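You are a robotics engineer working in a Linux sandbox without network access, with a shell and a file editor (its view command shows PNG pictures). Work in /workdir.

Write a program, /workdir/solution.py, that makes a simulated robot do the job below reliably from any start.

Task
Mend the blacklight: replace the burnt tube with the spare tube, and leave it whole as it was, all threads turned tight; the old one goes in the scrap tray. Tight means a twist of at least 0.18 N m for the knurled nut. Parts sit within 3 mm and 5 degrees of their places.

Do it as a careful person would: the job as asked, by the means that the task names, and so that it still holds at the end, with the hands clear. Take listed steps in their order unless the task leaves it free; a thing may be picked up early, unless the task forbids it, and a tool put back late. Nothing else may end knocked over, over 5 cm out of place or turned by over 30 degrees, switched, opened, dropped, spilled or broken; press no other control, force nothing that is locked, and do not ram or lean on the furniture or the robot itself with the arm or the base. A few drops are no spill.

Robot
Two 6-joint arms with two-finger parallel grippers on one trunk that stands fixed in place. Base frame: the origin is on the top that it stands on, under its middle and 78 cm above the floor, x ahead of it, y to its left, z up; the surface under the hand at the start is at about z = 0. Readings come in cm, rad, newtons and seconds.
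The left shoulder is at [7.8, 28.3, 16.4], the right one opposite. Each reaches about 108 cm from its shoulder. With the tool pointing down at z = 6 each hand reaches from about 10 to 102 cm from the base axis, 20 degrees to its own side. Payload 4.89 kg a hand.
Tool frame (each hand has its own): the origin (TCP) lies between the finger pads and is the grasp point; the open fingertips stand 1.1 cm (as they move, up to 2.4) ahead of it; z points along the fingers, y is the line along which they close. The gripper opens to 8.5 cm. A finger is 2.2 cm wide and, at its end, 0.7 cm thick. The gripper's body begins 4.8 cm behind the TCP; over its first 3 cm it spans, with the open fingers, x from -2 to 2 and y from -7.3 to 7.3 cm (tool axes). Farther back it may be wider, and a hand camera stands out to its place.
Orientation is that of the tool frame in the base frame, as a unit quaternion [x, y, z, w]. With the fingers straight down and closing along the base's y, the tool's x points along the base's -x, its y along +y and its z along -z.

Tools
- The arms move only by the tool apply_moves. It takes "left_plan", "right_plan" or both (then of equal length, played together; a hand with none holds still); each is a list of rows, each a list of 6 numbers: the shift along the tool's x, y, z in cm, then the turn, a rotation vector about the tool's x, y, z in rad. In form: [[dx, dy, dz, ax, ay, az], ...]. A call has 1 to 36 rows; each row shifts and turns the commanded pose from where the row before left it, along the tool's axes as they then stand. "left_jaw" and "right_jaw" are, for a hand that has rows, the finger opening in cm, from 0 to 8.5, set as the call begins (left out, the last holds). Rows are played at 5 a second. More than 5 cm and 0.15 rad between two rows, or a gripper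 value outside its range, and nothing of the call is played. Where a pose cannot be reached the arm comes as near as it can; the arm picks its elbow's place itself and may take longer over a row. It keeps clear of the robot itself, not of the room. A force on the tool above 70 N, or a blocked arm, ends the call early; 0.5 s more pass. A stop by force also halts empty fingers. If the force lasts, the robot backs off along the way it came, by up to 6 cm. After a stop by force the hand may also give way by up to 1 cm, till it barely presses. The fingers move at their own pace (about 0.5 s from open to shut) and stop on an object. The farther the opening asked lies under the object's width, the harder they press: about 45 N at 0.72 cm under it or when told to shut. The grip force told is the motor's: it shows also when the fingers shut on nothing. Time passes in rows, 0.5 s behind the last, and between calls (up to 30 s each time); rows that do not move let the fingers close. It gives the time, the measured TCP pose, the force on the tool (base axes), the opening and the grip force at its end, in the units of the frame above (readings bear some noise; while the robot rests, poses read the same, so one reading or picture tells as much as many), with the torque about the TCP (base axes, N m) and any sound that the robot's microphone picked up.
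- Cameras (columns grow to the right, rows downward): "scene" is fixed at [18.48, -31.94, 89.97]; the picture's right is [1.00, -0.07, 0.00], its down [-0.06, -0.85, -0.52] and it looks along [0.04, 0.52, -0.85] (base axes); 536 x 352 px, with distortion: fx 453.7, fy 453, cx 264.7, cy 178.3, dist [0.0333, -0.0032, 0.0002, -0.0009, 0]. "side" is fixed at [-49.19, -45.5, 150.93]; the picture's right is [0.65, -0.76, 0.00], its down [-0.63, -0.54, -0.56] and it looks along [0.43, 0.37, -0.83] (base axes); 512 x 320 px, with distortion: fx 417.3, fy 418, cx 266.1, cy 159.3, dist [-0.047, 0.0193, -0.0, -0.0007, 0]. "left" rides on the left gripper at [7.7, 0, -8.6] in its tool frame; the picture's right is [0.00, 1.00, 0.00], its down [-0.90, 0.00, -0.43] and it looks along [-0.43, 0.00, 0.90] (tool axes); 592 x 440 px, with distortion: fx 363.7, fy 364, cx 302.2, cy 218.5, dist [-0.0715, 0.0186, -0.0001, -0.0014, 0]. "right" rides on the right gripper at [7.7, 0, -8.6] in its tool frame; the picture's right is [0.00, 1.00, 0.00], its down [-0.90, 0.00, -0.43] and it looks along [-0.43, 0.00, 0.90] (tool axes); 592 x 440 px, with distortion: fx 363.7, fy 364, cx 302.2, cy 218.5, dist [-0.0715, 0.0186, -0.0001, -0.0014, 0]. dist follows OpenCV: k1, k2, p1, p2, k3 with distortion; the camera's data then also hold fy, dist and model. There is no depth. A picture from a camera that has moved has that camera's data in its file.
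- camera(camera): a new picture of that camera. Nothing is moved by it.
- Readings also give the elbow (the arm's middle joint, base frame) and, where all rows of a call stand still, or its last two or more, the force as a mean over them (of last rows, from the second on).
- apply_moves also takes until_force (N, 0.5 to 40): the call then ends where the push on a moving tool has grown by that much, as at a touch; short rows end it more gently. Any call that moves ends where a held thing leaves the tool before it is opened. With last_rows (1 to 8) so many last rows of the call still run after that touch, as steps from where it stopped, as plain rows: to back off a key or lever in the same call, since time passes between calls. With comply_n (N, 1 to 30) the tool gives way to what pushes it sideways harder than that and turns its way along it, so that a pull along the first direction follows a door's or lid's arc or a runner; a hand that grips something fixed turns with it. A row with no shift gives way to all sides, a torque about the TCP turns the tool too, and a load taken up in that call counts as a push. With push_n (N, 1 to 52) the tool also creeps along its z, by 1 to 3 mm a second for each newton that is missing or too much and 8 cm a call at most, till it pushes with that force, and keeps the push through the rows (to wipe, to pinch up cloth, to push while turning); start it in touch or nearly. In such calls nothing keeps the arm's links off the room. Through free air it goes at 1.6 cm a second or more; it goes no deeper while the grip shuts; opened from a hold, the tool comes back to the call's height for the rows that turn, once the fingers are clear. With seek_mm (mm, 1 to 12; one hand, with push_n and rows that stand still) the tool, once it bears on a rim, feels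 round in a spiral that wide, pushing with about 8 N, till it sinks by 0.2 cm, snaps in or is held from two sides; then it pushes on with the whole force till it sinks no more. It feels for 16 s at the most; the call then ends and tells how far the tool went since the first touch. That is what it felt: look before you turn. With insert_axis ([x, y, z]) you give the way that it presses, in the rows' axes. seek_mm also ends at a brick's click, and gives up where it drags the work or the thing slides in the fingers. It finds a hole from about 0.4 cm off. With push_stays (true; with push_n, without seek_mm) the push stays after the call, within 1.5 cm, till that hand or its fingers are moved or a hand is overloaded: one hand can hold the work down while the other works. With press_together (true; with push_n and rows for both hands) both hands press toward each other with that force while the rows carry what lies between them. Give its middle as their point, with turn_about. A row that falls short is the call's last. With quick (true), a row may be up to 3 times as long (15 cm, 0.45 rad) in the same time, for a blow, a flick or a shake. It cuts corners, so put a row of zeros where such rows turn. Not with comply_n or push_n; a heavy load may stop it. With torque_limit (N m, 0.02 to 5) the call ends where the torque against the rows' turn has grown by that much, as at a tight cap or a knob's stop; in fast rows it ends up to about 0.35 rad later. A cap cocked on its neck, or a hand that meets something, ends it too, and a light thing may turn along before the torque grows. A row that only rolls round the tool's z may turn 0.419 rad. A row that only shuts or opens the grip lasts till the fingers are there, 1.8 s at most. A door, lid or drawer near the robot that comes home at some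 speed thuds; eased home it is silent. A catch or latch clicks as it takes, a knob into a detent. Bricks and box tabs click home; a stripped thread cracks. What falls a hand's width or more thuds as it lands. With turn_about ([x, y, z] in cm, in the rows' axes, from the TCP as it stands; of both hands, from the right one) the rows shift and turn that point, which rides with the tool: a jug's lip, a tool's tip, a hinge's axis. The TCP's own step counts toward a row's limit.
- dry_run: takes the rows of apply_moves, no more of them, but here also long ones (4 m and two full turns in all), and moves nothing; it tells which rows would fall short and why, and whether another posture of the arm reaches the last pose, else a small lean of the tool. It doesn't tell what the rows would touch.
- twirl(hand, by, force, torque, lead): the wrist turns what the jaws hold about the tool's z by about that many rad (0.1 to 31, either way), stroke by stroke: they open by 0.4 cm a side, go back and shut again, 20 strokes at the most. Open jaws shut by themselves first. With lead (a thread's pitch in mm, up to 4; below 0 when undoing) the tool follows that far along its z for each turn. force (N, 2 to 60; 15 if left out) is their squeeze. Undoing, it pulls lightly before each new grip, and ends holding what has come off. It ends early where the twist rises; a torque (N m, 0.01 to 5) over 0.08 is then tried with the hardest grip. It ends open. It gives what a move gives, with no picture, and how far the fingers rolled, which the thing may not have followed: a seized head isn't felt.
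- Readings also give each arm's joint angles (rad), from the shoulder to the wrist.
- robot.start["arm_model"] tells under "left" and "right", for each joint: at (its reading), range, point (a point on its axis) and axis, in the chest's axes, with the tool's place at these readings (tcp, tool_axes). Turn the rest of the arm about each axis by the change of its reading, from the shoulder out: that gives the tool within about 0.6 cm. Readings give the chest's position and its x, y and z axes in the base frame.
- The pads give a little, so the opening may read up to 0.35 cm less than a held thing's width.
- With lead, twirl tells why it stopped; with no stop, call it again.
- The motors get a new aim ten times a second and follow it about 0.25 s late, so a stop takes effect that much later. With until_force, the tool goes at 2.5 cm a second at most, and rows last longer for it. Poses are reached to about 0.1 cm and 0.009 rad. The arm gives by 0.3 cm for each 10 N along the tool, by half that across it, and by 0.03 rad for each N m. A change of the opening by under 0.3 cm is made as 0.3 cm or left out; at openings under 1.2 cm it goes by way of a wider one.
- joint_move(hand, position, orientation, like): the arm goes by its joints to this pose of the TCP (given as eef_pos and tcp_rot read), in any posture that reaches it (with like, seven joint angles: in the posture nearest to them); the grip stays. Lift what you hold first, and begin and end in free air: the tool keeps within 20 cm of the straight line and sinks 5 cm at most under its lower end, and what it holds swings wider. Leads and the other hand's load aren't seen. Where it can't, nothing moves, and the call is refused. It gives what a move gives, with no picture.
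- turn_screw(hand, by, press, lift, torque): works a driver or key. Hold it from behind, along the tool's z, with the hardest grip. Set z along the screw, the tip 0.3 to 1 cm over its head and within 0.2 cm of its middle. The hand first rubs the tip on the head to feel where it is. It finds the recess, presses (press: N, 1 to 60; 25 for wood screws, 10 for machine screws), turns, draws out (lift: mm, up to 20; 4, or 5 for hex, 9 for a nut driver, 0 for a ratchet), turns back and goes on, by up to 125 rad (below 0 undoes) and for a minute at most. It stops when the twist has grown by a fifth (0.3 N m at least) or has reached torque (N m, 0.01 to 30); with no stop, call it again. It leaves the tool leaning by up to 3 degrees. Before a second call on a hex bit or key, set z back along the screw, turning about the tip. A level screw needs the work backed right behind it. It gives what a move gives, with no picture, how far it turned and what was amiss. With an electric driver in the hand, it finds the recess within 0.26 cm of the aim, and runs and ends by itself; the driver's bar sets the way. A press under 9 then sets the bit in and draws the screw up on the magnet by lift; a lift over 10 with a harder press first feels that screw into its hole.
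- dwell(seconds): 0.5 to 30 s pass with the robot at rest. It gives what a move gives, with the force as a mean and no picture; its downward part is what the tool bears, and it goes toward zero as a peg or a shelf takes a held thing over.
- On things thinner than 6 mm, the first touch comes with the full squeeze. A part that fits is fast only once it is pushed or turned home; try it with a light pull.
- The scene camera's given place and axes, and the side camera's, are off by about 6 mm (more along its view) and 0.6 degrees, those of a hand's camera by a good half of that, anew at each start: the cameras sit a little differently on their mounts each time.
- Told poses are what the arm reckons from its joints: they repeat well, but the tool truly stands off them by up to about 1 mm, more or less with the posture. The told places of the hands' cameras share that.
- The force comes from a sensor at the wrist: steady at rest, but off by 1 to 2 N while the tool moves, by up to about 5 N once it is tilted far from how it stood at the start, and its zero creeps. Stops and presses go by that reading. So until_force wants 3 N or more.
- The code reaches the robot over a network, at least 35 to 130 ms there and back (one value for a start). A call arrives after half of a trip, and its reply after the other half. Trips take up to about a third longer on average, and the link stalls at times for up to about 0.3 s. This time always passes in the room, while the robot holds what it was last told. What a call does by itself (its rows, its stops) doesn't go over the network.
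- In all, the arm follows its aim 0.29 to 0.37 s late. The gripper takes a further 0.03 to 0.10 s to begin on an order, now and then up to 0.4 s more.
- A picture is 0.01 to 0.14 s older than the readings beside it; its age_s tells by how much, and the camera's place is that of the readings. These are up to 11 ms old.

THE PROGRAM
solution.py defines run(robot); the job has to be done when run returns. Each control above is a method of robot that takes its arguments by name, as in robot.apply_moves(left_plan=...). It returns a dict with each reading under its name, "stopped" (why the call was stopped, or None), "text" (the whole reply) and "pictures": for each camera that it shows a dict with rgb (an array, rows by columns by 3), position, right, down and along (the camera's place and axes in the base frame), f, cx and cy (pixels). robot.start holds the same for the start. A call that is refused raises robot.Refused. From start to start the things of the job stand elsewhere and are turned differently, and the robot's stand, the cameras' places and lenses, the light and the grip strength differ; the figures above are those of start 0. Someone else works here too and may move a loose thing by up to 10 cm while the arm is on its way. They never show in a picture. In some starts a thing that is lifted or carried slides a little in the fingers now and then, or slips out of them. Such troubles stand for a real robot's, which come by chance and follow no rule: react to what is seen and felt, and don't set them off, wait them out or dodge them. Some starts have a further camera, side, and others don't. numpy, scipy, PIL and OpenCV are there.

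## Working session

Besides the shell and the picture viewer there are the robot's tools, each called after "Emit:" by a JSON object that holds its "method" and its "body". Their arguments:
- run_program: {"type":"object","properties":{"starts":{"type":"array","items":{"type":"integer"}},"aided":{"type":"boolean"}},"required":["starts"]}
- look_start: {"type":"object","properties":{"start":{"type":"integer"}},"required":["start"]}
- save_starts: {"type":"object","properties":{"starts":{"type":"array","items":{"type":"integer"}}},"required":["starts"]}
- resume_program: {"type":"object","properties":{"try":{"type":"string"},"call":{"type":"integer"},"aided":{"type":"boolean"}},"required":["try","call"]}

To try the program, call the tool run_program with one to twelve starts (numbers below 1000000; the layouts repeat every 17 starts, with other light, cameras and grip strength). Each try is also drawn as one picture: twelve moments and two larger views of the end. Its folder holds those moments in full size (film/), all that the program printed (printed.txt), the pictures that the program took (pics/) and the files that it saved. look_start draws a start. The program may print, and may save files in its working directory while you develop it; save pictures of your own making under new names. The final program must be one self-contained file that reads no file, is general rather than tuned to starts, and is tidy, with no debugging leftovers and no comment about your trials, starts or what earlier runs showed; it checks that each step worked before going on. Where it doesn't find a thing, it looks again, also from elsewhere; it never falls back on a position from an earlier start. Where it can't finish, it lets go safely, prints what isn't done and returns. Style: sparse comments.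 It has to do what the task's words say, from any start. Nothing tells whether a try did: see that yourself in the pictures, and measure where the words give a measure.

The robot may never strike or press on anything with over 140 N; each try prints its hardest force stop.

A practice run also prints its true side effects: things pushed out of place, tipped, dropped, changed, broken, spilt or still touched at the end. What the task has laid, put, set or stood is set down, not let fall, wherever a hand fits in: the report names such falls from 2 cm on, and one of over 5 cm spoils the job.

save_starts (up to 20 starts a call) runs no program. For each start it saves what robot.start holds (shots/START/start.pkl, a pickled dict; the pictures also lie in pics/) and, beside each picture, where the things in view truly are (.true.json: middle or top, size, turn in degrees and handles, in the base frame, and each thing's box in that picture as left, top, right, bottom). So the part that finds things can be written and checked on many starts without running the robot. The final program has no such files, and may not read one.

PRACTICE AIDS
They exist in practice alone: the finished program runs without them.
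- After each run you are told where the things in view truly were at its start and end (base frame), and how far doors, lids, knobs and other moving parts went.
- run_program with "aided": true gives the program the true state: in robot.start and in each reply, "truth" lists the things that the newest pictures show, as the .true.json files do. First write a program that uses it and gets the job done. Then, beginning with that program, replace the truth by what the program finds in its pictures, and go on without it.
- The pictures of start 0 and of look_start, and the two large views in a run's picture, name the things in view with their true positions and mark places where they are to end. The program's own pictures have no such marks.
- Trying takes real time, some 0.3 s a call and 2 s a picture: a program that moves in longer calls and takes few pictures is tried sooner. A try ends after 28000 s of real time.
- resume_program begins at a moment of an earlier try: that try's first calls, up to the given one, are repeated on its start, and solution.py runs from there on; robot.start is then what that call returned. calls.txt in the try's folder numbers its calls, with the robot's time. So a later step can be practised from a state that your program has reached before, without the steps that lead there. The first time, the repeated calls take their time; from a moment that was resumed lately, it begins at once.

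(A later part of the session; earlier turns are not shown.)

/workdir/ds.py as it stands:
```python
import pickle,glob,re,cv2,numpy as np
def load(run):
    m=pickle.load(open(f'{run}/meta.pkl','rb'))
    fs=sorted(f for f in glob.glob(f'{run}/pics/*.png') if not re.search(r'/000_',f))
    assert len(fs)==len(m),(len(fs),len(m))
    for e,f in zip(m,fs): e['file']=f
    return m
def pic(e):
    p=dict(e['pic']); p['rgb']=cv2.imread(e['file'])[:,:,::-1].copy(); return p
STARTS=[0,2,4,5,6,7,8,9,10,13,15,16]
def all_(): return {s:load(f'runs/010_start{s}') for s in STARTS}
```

```bash
cd /workdir && ls && wc -l src/* && cat t37.py && cat vh.py
```

```text
__pycache__
build.py
ds.py
ed.py
lg
lv.py
m1.py
mont.py
mounts.pkl
nl.sh
nuts17.pkl
pics
runs
shots
showtruth.py
sl.py
solution.py
src
src_015
src_016
start0
t1.py
t10.py
t11.py
t12.py
t13.py
t14.py
t15.py
t16.py
t17.py
t18.py
t19.py
t2.py
t20.py
t21.py
t22.py
t23.py
t24.py
t25.py
t26.py
t27.py
t28.py
t29.py
t3.py
t30.py
t31.py
t32.py
t33.py
t34.py
t35.py
t36.py
t37.py
t4.py
t5.py
t6.py
t7.py
t8.py
t9.py
v
vh.py
xlib.py
   268 src/a_motion.py
   199 src/aided.py
   127 src/b_view.py
   210 src/c_shapes.py
   161 src/d_match.py
   313 src/e_bench.py
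    32 src/exp1.py
   424 src/f_hands.py
   355 src/g_job.py
    88 src/h_dev.py
  2177 total
# spare grasps in all layouts with the new tool and wrist model
from t30 import *
import json
S=shots('017_start0')
for k in range(17):
    n={}
    for f in glob.glob(f'shots/{k}/pics/*.true.json'):
        x=json.load(open(f)); x=x if isinstance(x,list) else x.get('things',x.get('truth',x))
        for t in x: n[t['name']]=t
    P=lambda t: flat(*t['centre'],np.radians(t['yaw']))
    w=Worker(FakeRobot()); b=w.bench; w.use=lambda h: setattr(w,'hand',h); w.right.aim=down(25,0,42,0); w.left.aim=down(28,22,40,0)
    b.place_lamp(at_height(P(n['tube guard']),0)); b.spare.pose,b.spare.lost=P(n['spare tube']),False
    if 'leaflet' in n: b.leaflet.pose,b.leaflet.lost=at_height(P(n['leaflet']),0),False
    out=[]
    for p in (*b.nuts,*b.plates[::-1],b.burnt):
        if p not in b.nuts:
            g,_=w.plan_grasp(p,[]); out.append(f'{g.cost:.1f}/{g.opening:.1f}' if g else 'NONE')
        b.mounted.discard(p); p.lost=True
        if p in b.plates: p.lost=False; p.pose=b.lamp.pose@frame([0,9.6,{BEZEL:.4,PANE:1.25,GUARD:2.1}[p.shape]])
    g,_=w.plan_grasp(b.spare,[]); out.append(f'| spare {w.hand.name} {g.cost:.1f}' if g else 'NONE')
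    for p in b.plates:
        g,_=w.plan_grasp(p,[]); out.append(f'{g.cost:.1f}/{g.opening:.1f}' if g else 'NONE'); b.mounted.add(p); b.place_lamp(b.lamp.pose)
    print(k,*out)
import sys,pickle,numpy as np,cv2
from scipy.spatial import cKDTree
from scipy.ndimage import map_coordinates, maximum_filter
from scipy import fft
from scipy.optimize import least_squares
import os
from collections import namedtuple
for f in ('a_motion','b_view','c_shapes','d_match'):
    if os.path.exists(f'/workdir/src/{f}.py'): exec(compile(open(f'/workdir/src/{f}.py').read(),f,'exec'))
from ds import *; from mont import mont
np.set_printoptions(precision=3,suppress=True,linewidth=160)
def view(e,mount=np.eye(4)):
    v=View(pic(e),mount); v.hide(e['tool'],fingers(e['opening'])); v.raw=cv2.imread(e['file']); return v
def overlay(v,shape,pose,im=None,col=None,scale=1):
    if im is None: im=cv2.resize((255*(v.raw/255.)**0.7).astype(np.uint8),None,fx=scale,fy=scale,interpolation=cv2.INTER_CUBIC)
    pts,tan=shape.outline(eye_in(v,pose)); pix=draw(v,pose,pts)
    *pairs,clear=pair_edges(v,shape,pose,1.0); ms=misses(v,pose,*pairs)
    good=draw(v,pose,pairs[0][abs(ms)<1])
    for P,c in ((pix[clear],(0,0,255)),(good,col or (0,255,0))):
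        for p in P: cv2.circle(im,tuple(((p+0.5)*scale*16-8).astype(int)),16,c,-1,cv2.LINE_AA,4)
    return im
def tr(e,name,near=None):
    c=[t for t in e['truth'] if t['name']==name and 'centre' in t]
    if not c: return None
    t=min(c,key=lambda t:norm(np.subtract(t['centre'],near))) if near is not None else c[0]
    return flat(*t['centre'],np.radians(t['yaw']))
def lamp_truth(e):
    p=tr(e,'blacklight housing'); 
    return None if p is None else at_height(p,0)
```

```bash
cd /workdir && cat lv.py | head -60; cat t30.py | head -20; grep -n "log_dry" -r src | head
```

```text
from vh import *
for f in ('e_bench','f_hands','g_job'): exec(compile(open(f'/workdir/src/{f}.py').read(),f,'exec'))
def log(*a): pass
def shots(run):
    m=pickle.load(open(f'runs/{run}/meta.pkl','rb'))
    fs=sorted((f for f in glob.glob(f'runs/{run}/pics/*.png') if not re.search(r'/000_',f)),key=lambda f:int(f.split('/')[-1].split('_')[0]))
    assert len(fs)==len(m),(len(fs),len(m))
    for e,f in zip(m,fs): e['file']=f
    return [None]+m
def vw(e): return view(e,e['mount'])
def truth_bench(S,n):
    """a bench as the truth has it at picture n"""
    b=Bench([np.array([6,-42,0.]),np.array([6,42,0.])]); last={}; nuts=[]
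    for e in S[1:n+1]:
        for t in e['truth']:
            if 'centre' in t: last[t['name']]=t
        k=[t for t in e['truth'] if t['name']=='knurled nut']
        if len(k)==2: nuts=k
        elif k and nuts: nuts[int(np.argmin([norm(np.subtract(x['centre'],k[0]['centre'])) for x in nuts]))]=k[0]
    P=lambda t: flat(*t['centre'],np.radians(t['yaw']))
    b.place_lamp(at_height(P(last['blacklight housing']),0))
    for part,t in [(p,last.get(p.name)) for p in (b.tray,b.burnt,b.spare,*b.plates)]+list(zip(b.nuts,sorted(nuts,key=lambda t:t['centre'][1]))):
        if t and apart(P(t),b.seat(part) if part in b.seats else frame([99,0,0]))>0.6 or (t and part is b.spare):
            part.pose,part.lost=P(t),False; b.mounted.discard(part)
    if 'leaflet' in last: b.leaflet.pose,b.leaflet.lost=at_height(P(last['leaflet']),0),False
    return b
class FakeRobot:
    def __init__(s): s.start=pickle.load(open('shots/0/start.pkl','rb'))
    def dry_run(s,**k): return {'text':''}
def fake_worker(S,n):
    w=Worker(FakeRobot()); b=truth_bench(S,n); b.pillars=w.bench.pillars; w.bench=b
    w.right.aim=S[n]['tool'] if S[n]['hand']=='right' else down(25,0,42,0); w.left.aim=down(28,22,40,0)
    def use(h): w.hand=h
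    w.use=use
    return w
def log_dry(*a): pass
from lv import *
import time
def show(tag,b,part,e,ok,t0):
    ts=[t for t in e['truth'] if t['name']==part.name and 'centre' in t]
    t=min(ts,key=lambda t:norm(part.pose[:3,3]-t['centre'])) if ts and part.pose is not None else None
    print(tag,ok,part.name,'UTI'[NUTS.index(part.shape)] if part.shape in NUTS else '',*(('err',np.round(part.pose[:3,3]-t['centre'],1),'yaw',round(np.degrees(yaw_of(part.pose))),'tt',t['tilt']) if ok and t else ()),LAST[0],round(time.time()-t0,1))
LAST=['']
def log(tag,m=None,*a): LAST[0]=f'e{m.edges:.2f} c{m.colour:.2f} sc{m.score:.2f}' if m else ''
import lv; 
for k,f in vars(Bench).items():
    if callable(f): f.__globals__['log']=log
if __name__=='__main__':
  for run,ns,near in (('016_start13',(18,19,20,21,24),(19.5,3.8,1.3)),('016_start7',(13,16),(12.8,-25.2,.8)),('015_start8',(12,13),(21,1.9,1))):
    S=shots(run)
    for n in ns:
        b=truth_bench(S,n); v=vw(S[n]); nut=min(b.nuts,key=lambda p:norm(p.pose[:3,3]-near)); true=nut.pose
        nut.lost=True; nut.pose=shifted(true,[-3,2,8]); t0=time.time()
        ok=b.search(v,nut); show(f'{run} {n} search',b,nut,S[n],ok,t0)
        if ok: t0=time.time(); show('      track',b,nut,S[n],b.track(v,nut),t0)
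  S=shots('016_start16')
src/h_dev.py:43:def log_dry(hand, ways, n, text):
src/a_motion.py:226:        log_dry(self, waypoints, len(rows), verdict)  # DEV
```

```bash
cd /workdir && cat src/f_hands.py
```

```text
# ---------------------------------------------------------------- taking and putting

    """A part slipped or something has moved: the step has to be begun anew."""


Grasp = namedtuple("Grasp", "cost tool hold opening")
OPEN = 8.5


def squeeze(shape):
    return shape.width - 0.3


def openings(shape):
    if shape in PLATES:
        return shape.width + 1.0, shape.width + 0.5
    return (3.7, 3.1) if shape in NUTS else (3.4, 2.4, 1.9)


def twins(shape):
    """The turns that leave a shape the same, each with how far it leans the hand sideways."""
    if shape in (NUT, UPTURNED_NUT):
        return [(flat(0, 0, 0, yaw), 0.0) for yaw in np.arange(20) * PI / 10]
    leans = (0.0,) if shape in PLATES else (0.0, -0.13, 0.13, -0.26, 0.26, -0.38, 0.38)
    return [(flat(0, 0, 0, yaw) @ frame(axes=turn([lean, 0, 0])), abs(lean)) for yaw in (0, PI) for lean in leans]


def best_along(shape):
    """A plate is held off its middle, so that the camera looks down on one of its holes."""
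    return 2.5 if shape in PLATES else 0.0


def unease(tool):
    """Low for a hand that has its camera to the right and does not hang over what stands behind the work."""
    ahead = tool[:3, :3] @ np.array([[10, 0, -7], [0, 6, -4.8], [0, -6, -4.8], [0, 0, -25]]).T
    return 0.1 * abs(wrap(yaw_of(tool) + PI / 2)) + 0.12 * max(0, (ahead[0] - 0.7 * ahead[2]).max() - 2.7)


def alike(a, b):
    return apart(a, b) < 0.6 and norm(a[:3, :3] - b[:3, :3]) < 0.05


def grasps(shape, pose):
    """Ways to grip a thing, the plainest first. A nut that is to be turned over is taken with the camera low."""
    alongs = (0.0, 0.5, -0.5) if shape in NUTS else (0.0, 2.5, -2.5, 4.5, -4.5, 6.0, -6.0)
    raises = (0.0, 0.25, 0.7) if shape in NUTS else (0.0, 0.25)
    best_pitch, found = 0.6 * (shape in (TIPPED_NUT, UPTURNED_NUT)), []
    for (twin, lean), along, pitch, (rank, opening), raised in product(twins(shape), alongs, np.arange(-3, 4) * 0.3,
                                                                       enumerate(openings(shape)), raises):
        if raised and (lean or pitch):
            continue
        grip = frame([along, 0, 0], turn([0, pitch, 0])) @ down(0, 0, 0, 0)
        tips = corners(box(1.1, opening / 2 + 0.7, [fingertip(shape.width)] * 2))
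        margin = 0.1 if lean else 0.25 + max(raised, 0.6 * min(abs(pose[2, 1]), 0.3) * (shape in PLATES))
        depth = (margin - shape.height / 2 - carry(twin @ grip, tips)[:, 2].min()) / -(twin @ grip)[2, 2]
        if depth < fingertip(shape.width) + (-0.2 if shape is TIPPED_NUT else 0.9 * abs(pitch) - 0.12):
            grip = grip @ frame(-UP * depth)
            tool = pose @ twin @ grip
            cost = (1.5 if shape in NUTS else 0.2) * abs(along - best_along(shape)) + 0.2 * rank + unease(tool)
            cost += 1.6 * abs(pitch - best_pitch) + 3 * lean + min(6 * raised, 2)
            if shape is TIPPED_NUT and twin[0, 0] < 0:
                cost, grip = cost + 1.5, flat(0, 0, 0, PI) @ grip
            found.append(Grasp(cost, tool, inverse(grip), opening))
    return sorted(found, key=lambda grasp: grasp.cost)


class Hand(Arm):
    """An arm with its camera and its load; hold is the load's pose in the frame of the aim."""

    def __init__(self, robot, name):
        super().__init__(robot, name)
        self.mount, self.load, self.hold = np.eye(4), None, None

    @property
    def pressing(self):
        return self.reading("finger_force") > 5

    def has(self, shape):
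        return self.pressing and abs(self.opening - shape.width) < 0.3

    def look(self):
        view = View(self.robot.camera(camera=self.name)["pictures"][self.name], self.mount)
        view.hide(self.pose, fingers(self.opening))
        return view

    def play(self, poses, jaw=None, **options):
        done = super().play(poses, jaw, **options)
        log_move(self, done)  # DEV
        if self.load:
            self.load.pose = self.aim @ self.hold
            if not self.pressing:
                self.load.lost, self.load = True, None
                log("SLIP")  # DEV
                raise Again
        return done

    def points(self):
        """Points of the tool and of its load, in the tool frame."""
        load = np.zeros((0, 3))
        if self.load:
            load = carry(self.hold, filled(box(*self.load.shape.size / 2), 1.0))
        return tool_points(self.opening), load

    def raised(self, pose, level):
        """The pose, high enough for the tool and its load to be above this level."""
        return shifted(pose, UP * max(0, level - carry(pose, np.vstack(self.points()))[:, 2].min()))

    def measure_hold(self, view):
        """Finds how the load sits in the fingers; False if it does not show."""
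        shape, pose = self.load.shape, self.aim @ self.hold
        spread = np.array([0.08, 0.04, 0.4, 0, 0.01, 0] if shape in NUTS else [0.4, 0.06, 0.35, 0.01, 0.04, 0.008])
        match = best_of([locate(view, guise, pose, spread)
                         for guise in ((NUT, UPTURNED_NUT) if shape in (NUT, UPTURNED_NUT) else (shape,))], 0.84)
        if not match.good or match.edges < 0.62:
            slides = product((-0.6, 0, 0.6), np.arange(-3, 4) / 4) if shape in NUTS else product(range(-7, 8, 2), [0])
            best = best_of([locate(view, match.shape, pose @ frame([slide, 0, 0], turn([0, pitch, 0])),
                                   spread * [2.5, 1, 1.5, 1, 4, 1]) for slide, pitch in slides])
            match = best if best.score > match.score + 0.08 else match
        fair = match.edges > 0.7 * shape.least[0] and match.colour > 0.8 * shape.least[1]
        match = match._replace(good=fair or likely(match))
        log("hold", match, self.load, inverse(self.aim) @ match.pose)  # DEV
        if match.good:
            self.load.shape, self.load.pose, self.hold = match.shape, match.pose, inverse(self.aim) @ match.pose
        return match.good


class Worker:
    """Finds, takes, carries and sets down parts. The right hand works; the left one fetches."""

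    def __init__(self, robot):
        self.right, self.left = Hand(robot, "right"), Hand(robot, "left")
        self.hand = self.right
        self.bench = Bench([self.right.base, self.left.base])

    def use(self, hand):
        if hand is not self.hand:
            self.hand.park()
            self.hand = hand
            hand.come_to(down(28, 22, 40, 0) if hand is self.left else down(25, 0, 42, 0))

    def is_clear(self, poses):
        tool, load = self.hand.points()
        points = np.vstack([tool, load])
        return all(self.bench.clearance(np.vstack([carry(pose, points), self.hand.wrist_points(pose)]),
                                        self.hand.load) > 0.7
                   and self.bench.clear_of_robot(carry(pose, load)) for pose in poses)

    def reaches(self, hand, pose):
        return hand.within_reach(pose) and self.bench.clearance(hand.wrist_points(pose)) > 1

    def route(self, goal, *beyond):
        """Waypoints to a pose above the goal that pass over everything, if the arm can go on from there."""
        hand = self.hand
        if not all(self.reaches(hand, pose) for pose in (goal, *beyond)):
            return None
        refused = 0
        for level, detour in product((4.0, 8.7, 9.7, 12.0) if hand.load else (11.5,), (False, True)):
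            start, end = hand.raised(hand.aim, level), hand.raised(goal, level)
            ways = [start, end]
            if detour:
                middle = (start[:3, 3] + end[:3, 3]) / 2
                middle[0] = max(middle[0], 22)
                ways[1:1] = frame(middle, start[:3, :3]), frame(middle, end[:3, :3])
            poses = [pose for a, b in zip(ways, ways[1:]) for pose in hand.line(a, b, 1.5)]
            if refused < 2 and self.is_clear([start, *poses]):
                if hand.can_go(*ways, goal, *beyond):
                    return ways
                refused += 1
        return None

    def travel(self, goal, jaw=None):
        ways = self.route(goal)
        return bool(ways) and self.hand.go(*ways, goal, jaw=jaw)

    def viewpoints(self, part):
        """Poses from which to look for a part: over its last place, then over the whole table."""
        if part.pose is not None and part is not self.bench.lamp:
            x, y, _ = part.pose[:3, 3]
            for hand, z, (shift, yaw) in product((self.right, self.left), (26, 33), ((1, 0), (-1, PI))):
                pose = down(np.clip(x + shift, 14, 30), y, z, yaw)
                if hand is self.right or y > 25:
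                    yield hand, pose
        y = 0 if self.bench.lamp.pose is None else self.bench.lamp.pose[1, 3]
        for y in (y, 24, -20, 10, -8):
            yield self.right, down(26, y, 41, 0)
        for x, y, yaw in ((24, -8, PI), (24, 16, PI), (28, -34, -PI / 2)):
            yield self.right, down(x, y, 36, yaw)
        for x, y, yaw in ((30, 28, 0), (30, 46, 0), (28, 62, 0), (30, 40, PI)):
            yield self.left, down(x, y, 36, yaw)

    def find(self, part):
        """Looks for the part till it is found; gives the picture that shows it."""
        for hand, pose in self.viewpoints(part):
            if hand.within_reach(pose) and (hand is self.hand or not self.hand.load):
                self.use(hand)
                if self.travel(pose, None if hand.load else OPEN):
                    view = hand.look()
                    if self.bench.search(view, part):
                        return view
        raise Trouble(f"the {part.name} was not found")

    def look_over(self):
        """Takes a picture of the table round the lamp from high up."""
        self.use(self.right)
        if self.bench.lamp.lost:
            self.find(self.bench.lamp)
        x, y, _ = self.bench.lamp.pose[:3, 3]
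        if not any(self.travel(down(x + 9, share * y, 40, 0), OPEN) for share in (1, 0.7, 0.3)):
            raise Trouble("the table cannot be looked over")
        view = self.right.look()
        self.bench.survey(view)
        return view

    def has_room(self, part, tool, opening):
        """Whether the fingers can get to this pose and shut on the part."""
        points, shut = tool_points(opening), tool_points(min(opening, part.shape.width))
        return all(self.bench.clearance(carry(tool, swept), part) > 0.05
                   for swept in (points, points - 2 * UP, points - 4 * UP, shut))

    def plan_grasp(self, part, failed):
        """The first grasp that has room and that an arm reaches, with the way there."""
        fetch = 0 if part.pose[1, 3] > 20 else 2
        options = [(grasp.cost // 1.3 + extra, hand, grasp) for grasp in grasps(part.shape, part.pose)
                   for hand, extra in ((self.right, 0), (self.left, fetch + 0.5))]
        ruled_out = {hand: [grasp.tool for grasp in failed] for hand in (self.right, self.left)}
        for _, hand, grasp in sorted(options, key=lambda option: option[0]):
            if (self.reaches(hand, grasp.tool) and not any(alike(grasp.tool, tool) for tool in ruled_out[hand])
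                    and self.has_room(part, grasp.tool, grasp.opening)):
                self.use(hand)
                hover = grasp.tool @ frame(-UP * 7)
                hover = hover if tilt_of(grasp.tool) < PI - 0.1 else at_height(hover, max(14, hover[2, 3]))
                ways = self.route(hover, grasp.tool)
                if ways:
                    return grasp, [*ways, hover]
                ruled_out[hand].append(grasp.tool)
        return None, None

    def take(self, part):
        """Ends with the part in a hand, lifted off its place."""
        bench, failed = self.bench, []
        for _ in range(12):
            if part in bench.mounted and bench.lamp.lost:
                self.find(bench.lamp)
            if part.lost:
                bench.refresh(self.find(part), part)
            shape, planned = part.shape, part.pose
            grasp, ways = self.plan_grasp(part, failed)
            hand = self.hand
            if not grasp:
                log("NO GRASP", None, part)  # DEV
                self.work_free(part)
                failed = []
                continue
            log("grasp", None, part, None, hand.name, grasp.cost, grasp.opening, grasp.hold[:3, 3])  # DEV
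            if not hand.go(*ways, jaw=grasp.opening):
                failed.append(grasp)
                hand.go(hand.raised(hand.aim, 20))
                self.look_over()
            elif not bench.track(hand.look(), part):
                part.mistaken.append(planned)
            elif part.shape is shape and apart(planned, part.pose) < 1.5 and angle_between(planned, part.pose) < 0.15:
                tool = part.pose @ inverse(planned) @ grasp.tool
                if not self.has_room(part, tool, grasp.opening - 0.2):
                    continue
                hand.go(tool @ inverse(grasp.tool) @ hand.aim, tool @ frame(-UP * 3))
                hand.touch(tool, 5, 0.4)
                if apart(hand.aim, tool) < 0.3:
                    hand.grip(squeeze(part.shape))
                    if hand.has(part.shape):
                        bench.vacated.append(Part(shape, part.pose))
                        hand.load, hand.hold, part.mistaken = part, inverse(hand.aim) @ tool @ grasp.hold, []
                        return self.lift()
                    hand.grip(grasp.opening)
                log("MISSED", None, part)  # DEV
                failed.append(grasp)
                hand.go(ways[-1])
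                bench.track(hand.look(), part)
        raise Trouble(f"the {part.name} could not be gripped")

    def drags(self, part):
        """Ways to drag a plate that leans or is hemmed in to where it can be gripped: (shift, spot to press)."""
        bench, pose, shape = self.bench, part.pose, part.shape
        along, across, slope = ray(yaw_of(pose)), ray(yaw_of(pose) + PI / 2), np.arcsin(pose[2, 1])
        options = []
        if abs(slope) > 0.4:
            options.append((0, -np.sign(slope) * across * (shape.width * (1 - np.cos(slope)) / 2 + 1.2), 0.0))
        area = filled(box(*shape.size[:2] / 2, 0), 1.0)
        for side, length in product((-1, 1), (2, 3, 4.5, 6.5, 8.5, 11)):
            spot = pose[:3, 3] + side * length * across
            level = flat(*spot[:2], bench.levels(part, spot)[-1] + shape.top, yaw_of(pose))
            for goal, end in ((level, 0.0), (shifted(pose, side * length * along), side * (PLATE_END - 1.7))):
                shift, points = (goal[:3, 3] - pose[:3, 3]) * [1, 1, 0], carry(goal, area)
                blocked = goal[2, 3] > pose[2, 3] + 0.3 or bench.sunk(part, goal) > max(bench.sunk(part, pose), 0) + 0.3
                unknown = np.mean(~bench.bare(points) & ~covered(points, bench.others(None), 1.5))
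                if not blocked and any(self.has_room(part, grasp.tool, grasp.opening + 0.5)
                                       for grasp in grasps(shape, goal)[:60]):
                    options.append((length + 40 * unknown + 6 * (not bench.clear_of_robot(points + 3 * UP)), shift, end))
        return [(shift, carry(pose, [end, 0, shape.top])) for _, shift, end in sorted(options, key=lambda o: o[0])]

    def work_free(self, part):
        """For a part that offers no grip: drags it with the shut fingers, or has it looked for again."""
        bench, hand, planned = self.bench, self.right, part.pose
        if part in bench.mounted:
            bench.lamp.lost = True
            return
        self.look_over()
        part.lost = True
        for shift, spot in self.drags(part) if part in bench.plates else ():
            tools = [down(*spot + UP * (fingertip(0) + 0.1), yaw_of(planned) + k * PI / 2) for k in range(4)]
            for tool in sorted(tools, key=unease):
                if self.has_room(part, tool, 0) and self.route(at_height(tool, 16), tool, shifted(tool, shift)):
                    self.travel(at_height(tool, 16), OPEN)
                    if bench.track(hand.look(), part) and apart(planned, part.pose) < 1.5:
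                        self.drag(part, shifted(tool, part.pose[:3, 3] - planned[:3, 3]), shift)
                    return
        part.mistaken.append(planned)

    def drag(self, part, tool, shift):
        hand = self.hand
        log("DRAG", None, part, None, shift)  # DEV
        hand.go(at_height(tool, hand.aim[2, 3]), shifted(tool, UP * 3), jaw=0)
        hand.touch(shifted(tool, -UP * 1.5), 3, 0.3)
        hand.play(hand.path([shifted(hand.aim, shift)], norm(shift) / 30), push_n=7)
        hand.aim = down(*hand.pose[:3, 3], yaw_of(hand.aim))
        hand.go(at_height(hand.aim, 16))
        part.pose, part.lost = shifted(part.pose, shift), True
        self.bench.refresh(self.find(part), part)

    def lift(self):
        hand, bench = self.hand, self.bench
        part, (_, load) = hand.load, hand.points()
        if part in bench.mounted:
            bench.mounted.remove(part)
            if hand.touch(shifted(hand.aim, UP * 0.8), 25, 0.12 if part.shape not in PLATES else 0.4):
                raise Trouble(f"the {part.name} does not come off")
        axis = min(bench.pillars, key=lambda pillar: norm(hand.aim[:2, 3] - pillar[0]))[0]
        away = np.append(part.pose[:2, 3] - axis, 0) / norm(part.pose[:2, 3] - axis)
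        for distance in range(9):
            if bench.clear_of_robot(carry(shifted(hand.aim, away * distance + UP * 5), load)):
                break
        if distance:
            hand.go(shifted(hand.aim, UP * 0.5), step=0.8)
            hand.touch(shifted(hand.aim, away * (distance + 0.5)), 3, 0.4)
        level = next(level for level in (4.0, 8.7, 9.7, 12.0)
                     if level == 12 or self.is_clear([hand.raised(hand.aim, level)]) and level > part.pose[2, 3])
        hand.go(hand.raised(hand.aim, level), step=2.5)
        return hand.measure_hold(hand.look())

    def plan_placing(self, goal, turns=None):
        """How to turn the load so that the hand has room at the goal, its opening there, and the way."""
        hand, shape = self.hand, self.hand.load.shape

        def cost(option):
            tool = goal @ option[0] @ inverse(hand.hold)
            return 3 * option[1] + unease(tool) + 0.05 * abs(hand.posture(tool)[1] - hand.posture(hand.aim)[1])

        for twin, lean in sorted(turns or twins(shape), key=cost):
            tool = goal @ twin @ inverse(hand.hold)
            for opening in openings(shape)[bool(lean):]:
                points = carry(tool, tool_points(opening))
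                rise = max(0.2 + 1.5 * lean, np.clip(0.1 - points[:, 2].min(), 0, 0.9))
                if self.bench.clearance(points + UP * rise, hand.load) > 0.05:
                    ways = self.route(tool)
                    if ways:
                        return twin, lean, opening, ways
                    break
        return None

    def line_up(self, base, seat, gap, tolerance):
        """Brings the load to this gap over its seat on the base, measuring both in the same pictures."""
        hand = self.hand
        ends = corners(box(*hand.load.shape.size / 2))
        for attempt in range(5):
            view = hand.look()
            if not hand.measure_hold(view) and tolerance < 0.2:
                return False
            view.hide(hand.load.pose, hand.load.shape.bulk)
            if base in self.bench.parts and not self.bench.track(view, base):
                return False
            wanted = shifted(base.pose @ seat, UP * gap)
            miss = carry(wanted, ends) - carry(hand.load.pose, ends)
            if np.linalg.norm(miss * [1, 1, 0.3], axis=1).max() < tolerance * (1 + attempt / 3):
                break
            tool = wanted @ inverse(hand.hold)
            if not hand.go(at_height(tool, max(tool[2, 3], hand.aim[2, 3])), tool, step=2.5):
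                return False
            if tolerance >= 0.2:
                break
        return True

    def let_go(self, opening, rise=0.0):
        hand = self.hand
        if rise:
            hand.go(shifted(hand.aim, UP * rise), settle=0)
        hand.load.lost, hand.load = False, None
        hand.grip(opening)
        back = hand.aim @ frame(-UP * 3)
        hand.go(back, at_height(back, max(14, back[2, 3] + 4)), step=2.5)

    def lay(self, base, seat, turns=None):
        """Sets the load down at a seat on the base. None if the hand cannot get there."""
        hand, part = self.hand, self.hand.load
        plan = self.plan_placing(base.pose @ seat, turns)
        if not plan:
            return None
        twin, lean, opening, ways = plan
        if not (hand.go(*ways) and self.line_up(base, seat @ twin, 1.2, 0.3)):
            return False
        hand.touch(shifted(hand.aim, -UP * (part.pose[2, 3] - part.shape.height / 2 + 0.4)))
        self.let_go(opening, 1.2 * lean)
        part.pose = base.pose @ seat
        return self.bench.track(hand.look(), part, True) and apart(part.pose, base.pose @ seat) < 3

    def lay_aside(self, near, yaws, fit=lambda spot: True, turns=None):
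        """Sets the load down on a free spot of the table."""
        spots = filter(fit, self.bench.free_spots(self.hand.load, near, yaws, 3.0 if turns else 1.5))
        for spot, _ in zip(spots, range(40)):
            laid = self.lay(Part(self.hand.load.shape, spot), np.eye(4), turns)
            if laid is not None:
                return laid
        raise Trouble(f"there is no room to set the {self.hand.load.name} down")
```

```bash
cd /workdir && cat src/g_job.py
```

```text
# ---------------------------------------------------------------- the job

STROKE, THREAD_LEAD, NUT_FREE, NUT_FIRM = 2 * ROLL_MAX, 0.1 / (2 * PI), 3.5, 1.8
TIGHT = (0.32, 0.3, 0.27, 0.25, 0.23)  # N m, asked of each new grip; the fingers slip at about this


class Job(Worker):
    def __init__(self, robot):
        super().__init__(robot)
        bench = self.bench
        self.pile, self.nut_grips = [], {}
        self.steps = [("look the work over", self.survey)]
        self.steps += [("take a nut off", self.nut_off, nut) for nut in bench.nuts]
        self.steps += [(f"take the {plate.name} off", self.plate_off, plate) for plate in bench.plates[::-1]]
        self.steps += [("put the burnt tube in the scrap tray", self.scrap), ("fit the spare tube", self.tube_in)]
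        self.steps += [(f"put the {plate.name} back", self.plate_on, plate) for plate in bench.plates]
        self.steps += [("screw a nut on tight", self.nut_on, nut) for nut in bench.nuts[::-1]]
        self.steps += [("check the result", self.inspect)]

    def run(self):
        """Does each step till it has worked."""
        while self.steps:
            _, step, *parts = self.steps[0]
            log("STEP", None, None, None, self.steps[0][0])  # DEV
            for _ in range(10):
                try:
                    if step(*parts):
                        break
                except Again:
                    continue
            else:
                raise Trouble("it did not work after several tries")
            self.steps.pop(0)

    def give_up(self):
        """Sets down what is held and takes the hand away."""
        hand = self.hand
        try:
            if hand.load:
                hand.touch(at_height(hand.aim, 1.5))
                self.let_go(openings(hand.load.shape)[-1])
        except Again:
            pass
        hand.grip(min(OPEN, hand.opening + 0.8))
        hand.go(at_height(hand.aim, max(30, hand.aim[2, 3])))

    def on_lamp(self, x, y):
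        return carry(self.bench.lamp.pose, [x, y, 0])

    def nut_place(self, nut):
        return self.on_lamp(14.5 * np.sign(self.bench.seats[nut][0, 3]), 7.5)

    def survey(self):
        bench, hand = self.bench, self.right
        if bench.lamp.pose is None:
            self.left.park()
            hand.come_to(down(25, 0, 42, 0))
        self.find(bench.lamp)
        shape, views = bench.lamp_as_built(True), []
        for x, y, z, yaw in ((0, 0, 24, 0.5), (0, 0, 14, 0.5), (4, 0, 22, 0), (0, 1, 14, -0.5), (0, 4, 24, -0.5),
                             (-4, 0, 22, 1.03)):
            if self.travel(bench.lamp.pose @ down(x, y, z, yaw * PI), OPEN):
                views.append(hand.look())
        if len(views) < 4:
            return False
        mount, pose, worst = calibrate(views, shape, bench.lamp.pose, hand.mount)
        log("calibrated", None, None, None, worst, mount[:3, 3], rotvec(mount[:3, :3]))  # DEV
        if worst < 0.5:
            return False
        hand.mount = mount
        bench.place_lamp(pose)
        view = self.look_over()
        for part in (bench.tray, bench.spare):
            if not bench.search(view, part):
                self.find(part)
        return True

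    def holding(self, part):
        if self.hand.load is not part:
            self.take(part)
        if part.shape in (TIPPED_NUT, UPTURNED_NUT):
            self.turn_up(part)
            raise Again

    def turn_up(self, nut):
        """Sets the nut down nearly a quarter turn nearer to upright; it topples the rest of the way."""
        level = (down(0, 0, 0, 0) @ self.hand.hold)[:3, :3]
        pitch = np.clip(np.arctan2(level[0, 2], level[2, 2]) + PI / 2 - 0.27, 0, 0.85)
        log("TURN UP", None, nut, None, NUTS.index(nut.shape), pitch)  # DEV
        turns = [(flat(0, 0, 0.6, yaw) @ frame(axes=turn([0, -pitch, 0]) @ level), 0.0) for yaw in np.arange(8) * PI / 4]
        end = -np.sign(self.bench.lamp.pose[1, 3] - 2)
        self.lay_aside(self.on_lamp(-17 * end, 5), [0], self.is_handy, turns)

    def holding_well(self, part):
        """Takes the part; True if it then sits in the right hand as it must for fitting."""
        self.holding(part)
        hand = self.hand
        grip = inverse(hand.hold)
        slack = 0.2 if part.shape is NUT else 3.0 if part.shape in PLATES else 1.3
        if (hand is self.right and abs(grip[0, 3] - best_along(part.shape)) < slack and tilt_of(grip) > PI - 0.13
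                and grip[2, 3] < fingertip(part.shape.width) + 0.25):
            return True
        self.lay_handy()
        return False

    def is_handy(self, spot):
        """Whether the right hand can grip plainly there."""
        return (all(norm(spot[:2, 3] - hand.base[:2]) > 21 for hand in (self.right, self.left))
                and self.right.within_reach(down(*spot[:2, 3], 12, -PI / 2)))

    def lay_handy(self):
        part, yaw = self.hand.load, yaw_of(self.bench.lamp.pose)
        log("RELAY", None, part)  # DEV
        self.lay_aside(part.pose[:3, 3] * [0.5, 0.5, 0] + self.on_lamp(0, 8) / 2, [yaw, yaw + PI / 2], self.is_handy)

    def rolled(self, spot, roll):
        """The right hand's pose over a spot with its wrist rolled so far."""
        hand = self.right
        return hand.around_base(*hand.polar(down(*spot, 0))[:3], roll)

    def roll_to(self, roll, jaw, threaded=True, **options):
        hand = self.right
        angle = roll - hand.polar(hand.aim)[3]
        return hand.stroke(angle, angle * THREAD_LEAD * threaded, jaw, **options)

    def pull_test(self):
        """True if the nut in the fingers is fast on its stud; if it is not, it ends a little above it."""
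        hand = self.right
        start = hand.aim
        fast = hand.touch(shifted(start, UP * 0.7), 3, 0.2)
        if fast:
            hand.go(start, settle=0)
        return fast

    def nut_off(self, nut):
        bench, hand = self.bench, self.right
        if nut in bench.mounted:
            self.look_over()
            depth = fingertip(NUT.width) - 0.55
            if not self.travel(self.rolled(nut.pose[:3, 3] + UP * 7, ROLL_MAX), NUT_FREE):
                raise Trouble("a nut is out of reach")
            if not bench.track(hand.look(), nut):
                return False
            tool = self.rolled(nut.pose[:3, 3] + UP * depth, ROLL_MAX)
            hand.go(at_height(tool, hand.aim[2, 3]), shifted(tool, UP * 2.5))
            if hand.touch(tool, 5, 0.5) and apart(hand.aim, tool) > 0.3:
                return False
            for stroke in range(16):
                self.roll_to(-ROLL_MAX, squeeze(NUT) if stroke else NUT_FIRM)
                if not hand.pressing:
                    bench.mounted.remove(nut)
                    nut.lost = True
                    return False
                if stroke >= 3 and not self.pull_test():
                    break
                self.roll_to(ROLL_MAX, NUT_FREE, False)
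            else:
                raise Trouble("a nut does not come off")
            bench.mounted.remove(nut)
            self.nut_grips[nut] = tool[:3, 3]
            hand.load, hand.hold = nut, inverse(down(0, 0, depth, 0))
            self.lift()
        self.holding(nut)

        def off_the_way(spot):
            return abs(carry(inverse(bench.lamp.pose), spot[:3, 3])[0]) > PLATE_END + 4

        return self.lay_aside(self.nut_place(nut), [0], off_the_way)

    def plate_off(self, plate):
        bench = self.bench
        if plate in bench.mounted:
            view = self.look_over()
            if self.pile and not bench.track(view, self.pile[-1]):
                self.find(self.pile[-1])
        self.holding(plate)
        laid = None
        if self.pile and not self.pile[-1].lost and tilt_of(self.pile[-1].pose) < 0.02:
            below = self.pile[-1]
            laid = self.lay(Part(below.shape, below.pose), frame(UP * (below.shape.top + plate.shape.top)))
        if laid is None:
            yaw = yaw_of(bench.lamp.pose)
            laid = self.lay_aside(self.on_lamp(0, 9.6), [yaw])
        if laid:
            self.pile.append(plate)
        return laid

    def scrap(self):
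        bench, tube, tray = self.bench, self.bench.burnt, self.bench.tray
        if not self.hand.load:
            self.find(tray)
        self.holding(tube)
        for x, y in ((0, 0), (-1.2, 1.2), (1.2, 1.2), (-1.2, -1.2), (1.2, -1.2)):
            laid = self.lay(tray, frame([x, y, TRAY_FLOOR - TRAY.top + 0.8]))
            if laid is not None:
                return not self.hand.load and self.is_scrapped()
        raise Trouble("the scrap tray is out of reach")

    def is_scrapped(self):
        bench, tube = self.bench, self.bench.burnt
        if not bench.track(self.find(bench.tray), tube):
            self.find(tube)
        ends = carry(inverse(bench.tray.pose) @ tube.pose, [[-6.8, 0, 0], [6.8, 0, 0]])
        return bool(np.all(abs(ends[:, :2]) < TRAY.size[:2] / 2) and np.all(ends[:, 2] < 0.7))

    def offer(self, part, seat, gap, turns=None):
        """Takes the part and lines it up over its seat on the lamp; gives the opening for letting go."""
        bench = self.bench
        if bench.lamp.lost:
            self.find(bench.lamp)
        if not self.holding_well(part):
            return None
        plan = self.plan_placing(bench.lamp.pose @ seat, turns and turns())
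        if plan:
            twin, _, opening, ways = plan
            if self.hand.go(*ways) and self.line_up(bench.lamp, seat @ twin, gap, 0.06):
                return opening
            if bench.lamp.lost:
                return None
        self.hand.go(self.hand.raised(self.hand.aim, 9.7))
        self.lay_handy()
        return None

    def is_seated(self, part, view):
        """Whether the picture shows the part at its seat on the lamp."""
        bench = self.bench
        if not bench.track(view, bench.lamp):
            return False
        seat = bench.seat(part)
        spread = [0.15, 0.15, 0.3, 0, 0, 0] if part.shape is NUT else [0.2, 0.2, 0.3, 0.01, 0.02, 0.02]
        match = locate(view, part.shape, seat, spread)
        log("seated?", match, part, inverse(seat) @ match.pose)  # DEV
        ends = corners(box(part.shape.size[0] / 2, 0, 0))
        return match.good and bool(np.all(abs(carry(match.pose, ends) - carry(seat, ends)) < [0.35, 0.35, 0.4]))

    def confirm(self, part):
        """After letting go: looks whether the part sits at its place, if need be from another side."""
        bench, hand = self.bench, self.right
        part.pose = bench.seat(part)
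        bench.mounted.add(part)
        for yaw in (None, 0.5 * PI, -0.5 * PI):
            if yaw is not None and not self.travel(bench.lamp.pose @ down(0, 0, 20, yaw), OPEN):
                continue
            if self.is_seated(part, hand.look()):
                return True
        bench.mounted.remove(part)
        part.lost = True
        return False

    def tube_in(self):
        bench, hand, tube = self.bench, self.right, self.bench.spare
        opening = self.offer(tube, bench.seats[tube], 2.3, lambda: [t for t in twins(SPARE) if not t[1]])
        if not opening:
            return False
        rest = hand.force[2]
        hand.touch(shifted(hand.aim, UP * (TUBE_Z - 0.3 - tube.pose[2, 3])))
        while not hand.heard("snap") and hand.force[2] - rest < 28 and tube.pose[2, 3] > TUBE_Z - 1.6:
            hand.go(shifted(hand.aim, -UP * 0.12), settle=2)
        log("snapped", None, tube, None, hand.heard("snap"), tube.pose[2, 3])  # DEV
        if not hand.heard("snap") and len(tube.mistaken) < 3:
            tube.mistaken.append(tube.pose)
            hand.go(hand.raised(hand.aim, 8.7), step=1.5)
            return False
        self.let_go(opening)
        return self.confirm(tube)

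    def plate_on(self, plate):
        bench, hand = self.bench, self.right
        seat = bench.seats[plate]
        aside = np.append(RANDOM.normal(size=2) * 0.06, 0) * bool(plate.mistaken)
        opening = self.offer(plate, shifted(seat, aside), STUD_TOP + 0.7 + plate.shape.top - seat[2, 3])
        if not opening:
            return False
        for z, force in ((STUD_TOP + plate.shape.top - 0.8, 4), (seat[2, 3] - 0.4, 6)):
            hand.touch(shifted(hand.aim, UP * (z - plate.pose[2, 3])), force, 0.3)
            seen = hand.measure_hold(hand.look())
            if not seen or tilt_of(plate.pose) > 0.035 or plate.pose[2, 3] > max(z, seat[2, 3]) + 0.4:
                log("CAUGHT", None, plate)  # DEV
                plate.mistaken.append(plate.pose)
                hand.go(hand.raised(hand.aim, 8.7), step=1.5)
                return False
        self.let_go(opening)
        return self.confirm(plate)

    def nut_on(self, nut):
        bench, hand = self.bench, self.right
        aside = np.append(RANDOM.normal(size=2) * 0.07, 0) * bool(nut.mistaken)
        entry = at_height(shifted(bench.seats[nut], aside), STUD_TOP + NUT.top)

        def wound_back():
            tool = self.rolled(carry(bench.lamp.pose, entry[:3, 3]) + UP * 2, -ROLL_MAX)
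            return [(flat(0, 0, 0, yaw_of(tool) - yaw_of(bench.lamp.pose)), 0.0)]

        if not self.offer(nut, entry, 0.7, wound_back):
            return False
        hand.touch(shifted(hand.aim, -UP * 1.5), 3, 0.3)
        hand.go(shifted(hand.aim, -UP * 0.06))
        self.roll_to(ROLL_MAX, None, torque_limit=0.15)
        if not self.pull_test():
            log("NOT ENGAGED", None, nut)  # DEV
            nut.mistaken.append(nut.pose)
            return False
        hand.load = None
        bench.mounted.add(nut)
        # Gripping the nut draws the lamp along, so it is gripped just where it was undone.
        offset = self.nut_grips.get(nut, hand.aim[:3, 3]) + UP * 0.5 - hand.aim[:3, 3]
        if norm(offset[:2]) < 0.4:
            hand.grip(NUT_FREE)
            hand.go(shifted(hand.aim, offset * [1, 1, nut in self.nut_grips]), settle=0)
        for _ in range(12):
            self.roll_to(-ROLL_MAX, NUT_FREE, False)
            if not self.roll_to(ROLL_MAX, squeeze(NUT), torque_limit=0.12):
                break
        tight = self.tighten()
        hand.grip(NUT_FREE)
        hand.go(shifted(hand.aim, UP * 6), step=2.5)
        if not (tight and self.confirm(nut)):
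            raise Trouble("a nut does not go down tight")
        return True

    def tighten(self):
        hand = self.right
        for wanted in TIGHT:
            self.roll_to(min(hand.polar(hand.aim)[3] - 0.1, 0.8), NUT_FREE, False)
            rest = hand.reading("torque")[2]
            hand.grip(NUT_FIRM)
            for _ in range(24):
                hand.play([hand.aim @ frame(axes=turn(UP * 0.05))] * 2)
                log("twist", None, None, None, hand.reading("torque")[2] - rest)  # DEV
                if hand.reading("torque")[2] - rest > wanted:
                    return True
        return False

    def inspect(self):
        """A last look at the lamp and the tray, which also takes the hand clear."""
        self.find(self.bench.lamp)
        if self.is_scrapped():
            return True
        self.scrap()
        return False


def run(robot):
    job = Job(robot)
    log_start(robot, job)  # DEV
    try:
        job.run()
    except (Trouble, robot.Refused) as trouble:
        log("TROUBLE", None, None, None, trouble)  # DEV
        job.give_up()
        print(f"Stopped, because {trouble}. Not done: " + "; ".join(step[0] for step in job.steps) + ".")
    else:
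        print("The blacklight is mended and the burnt tube lies in the scrap tray.")
```

```bash
cd /workdir && sed -i 's/^S=shots(.017_start0.)$/Arm.can_go.__globals__["log_dry"]=lambda *a:None/' t37.py && time python3 t37.py
```

```text
0 0.0/5.4 0.0/6.0 0.0/6.6 0.4/1.9 | spare left 0.6 0.0/6.6 0.0/6.0 0.0/5.4
1 0.0/5.4 0.0/6.0 0.0/6.6 0.4/1.9 | spare right 0.1 0.0/6.6 0.0/6.0 0.0/5.4
2 0.0/5.4 0.0/6.0 0.0/6.6 0.4/1.9 | spare right 0.1 0.0/6.6 0.0/6.0 0.0/5.4
3 0.0/5.4 0.0/6.0 0.0/6.6 0.4/1.9 | spare right 0.2 0.0/6.6 0.0/6.0 0.0/5.4
4 0.0/5.4 0.0/6.0 0.0/6.6 0.4/1.9 | spare right 0.1 0.0/6.6 0.2/5.5 0.2/4.9
5 0.0/5.4 0.0/6.0 0.0/6.6 0.4/1.9 | spare right 0.1 0.0/6.6 0.0/6.0 0.2/4.9
6 0.0/5.4 0.0/6.0 0.0/6.6 0.4/1.9 | spare right 0.5 0.0/6.6 0.0/6.0 0.0/5.4
7 0.0/5.4 0.0/6.0 0.0/6.6 0.4/1.9 | spare right 0.1 0.0/6.6 0.0/6.0 0.0/5.4
8 0.0/5.4 0.0/6.0 0.0/6.6 0.4/1.9 | spare right 0.0 0.0/6.6 0.0/6.0 0.0/5.4
9 0.0/5.4 0.0/6.0 0.0/6.6 0.4/1.9 | spare right 0.2 0.0/6.6 0.0/6.0 0.0/5.4
10 0.0/5.4 0.0/6.0 0.0/6.6 0.4/1.9 | spare right 0.0 0.0/6.6 0.0/6.0 0.0/5.4
11 0.0/5.4 0.0/6.0 0.0/6.6 0.4/1.9 | spare right 0.1 0.0/6.6 0.0/6.0 0.0/5.4
12 0.0/5.4 0.0/6.0 0.0/6.6 0.4/1.9 | spare right 0.1 0.0/6.6 0.0/6.0 0.0/5.4
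13 0.0/5.4 0.0/6.0 0.0/6.6 0.4/1.9 | spare right 0.1 0.0/6.6 0.0/6.0 0.0/5.4
14 0.0/5.4 0.0/6.0 0.0/6.6 0.4/1.9 | spare right 0.2 0.0/6.6 0.0/6.0 0.0/5.4
15 0.0/5.4 0.0/6.0 0.0/6.6 0.4/1.9 | spare right 0.1 0.0/6.6 0.0/6.0 0.0/5.4
16 0.0/5.4 0.0/6.0 0.0/6.6 0.4/1.9 | spare right 0.2 0.0/6.6 0.0/6.0 0.0/5.4
real	0m7.589s
user	0m7.530s
sys	0m0.082s
```

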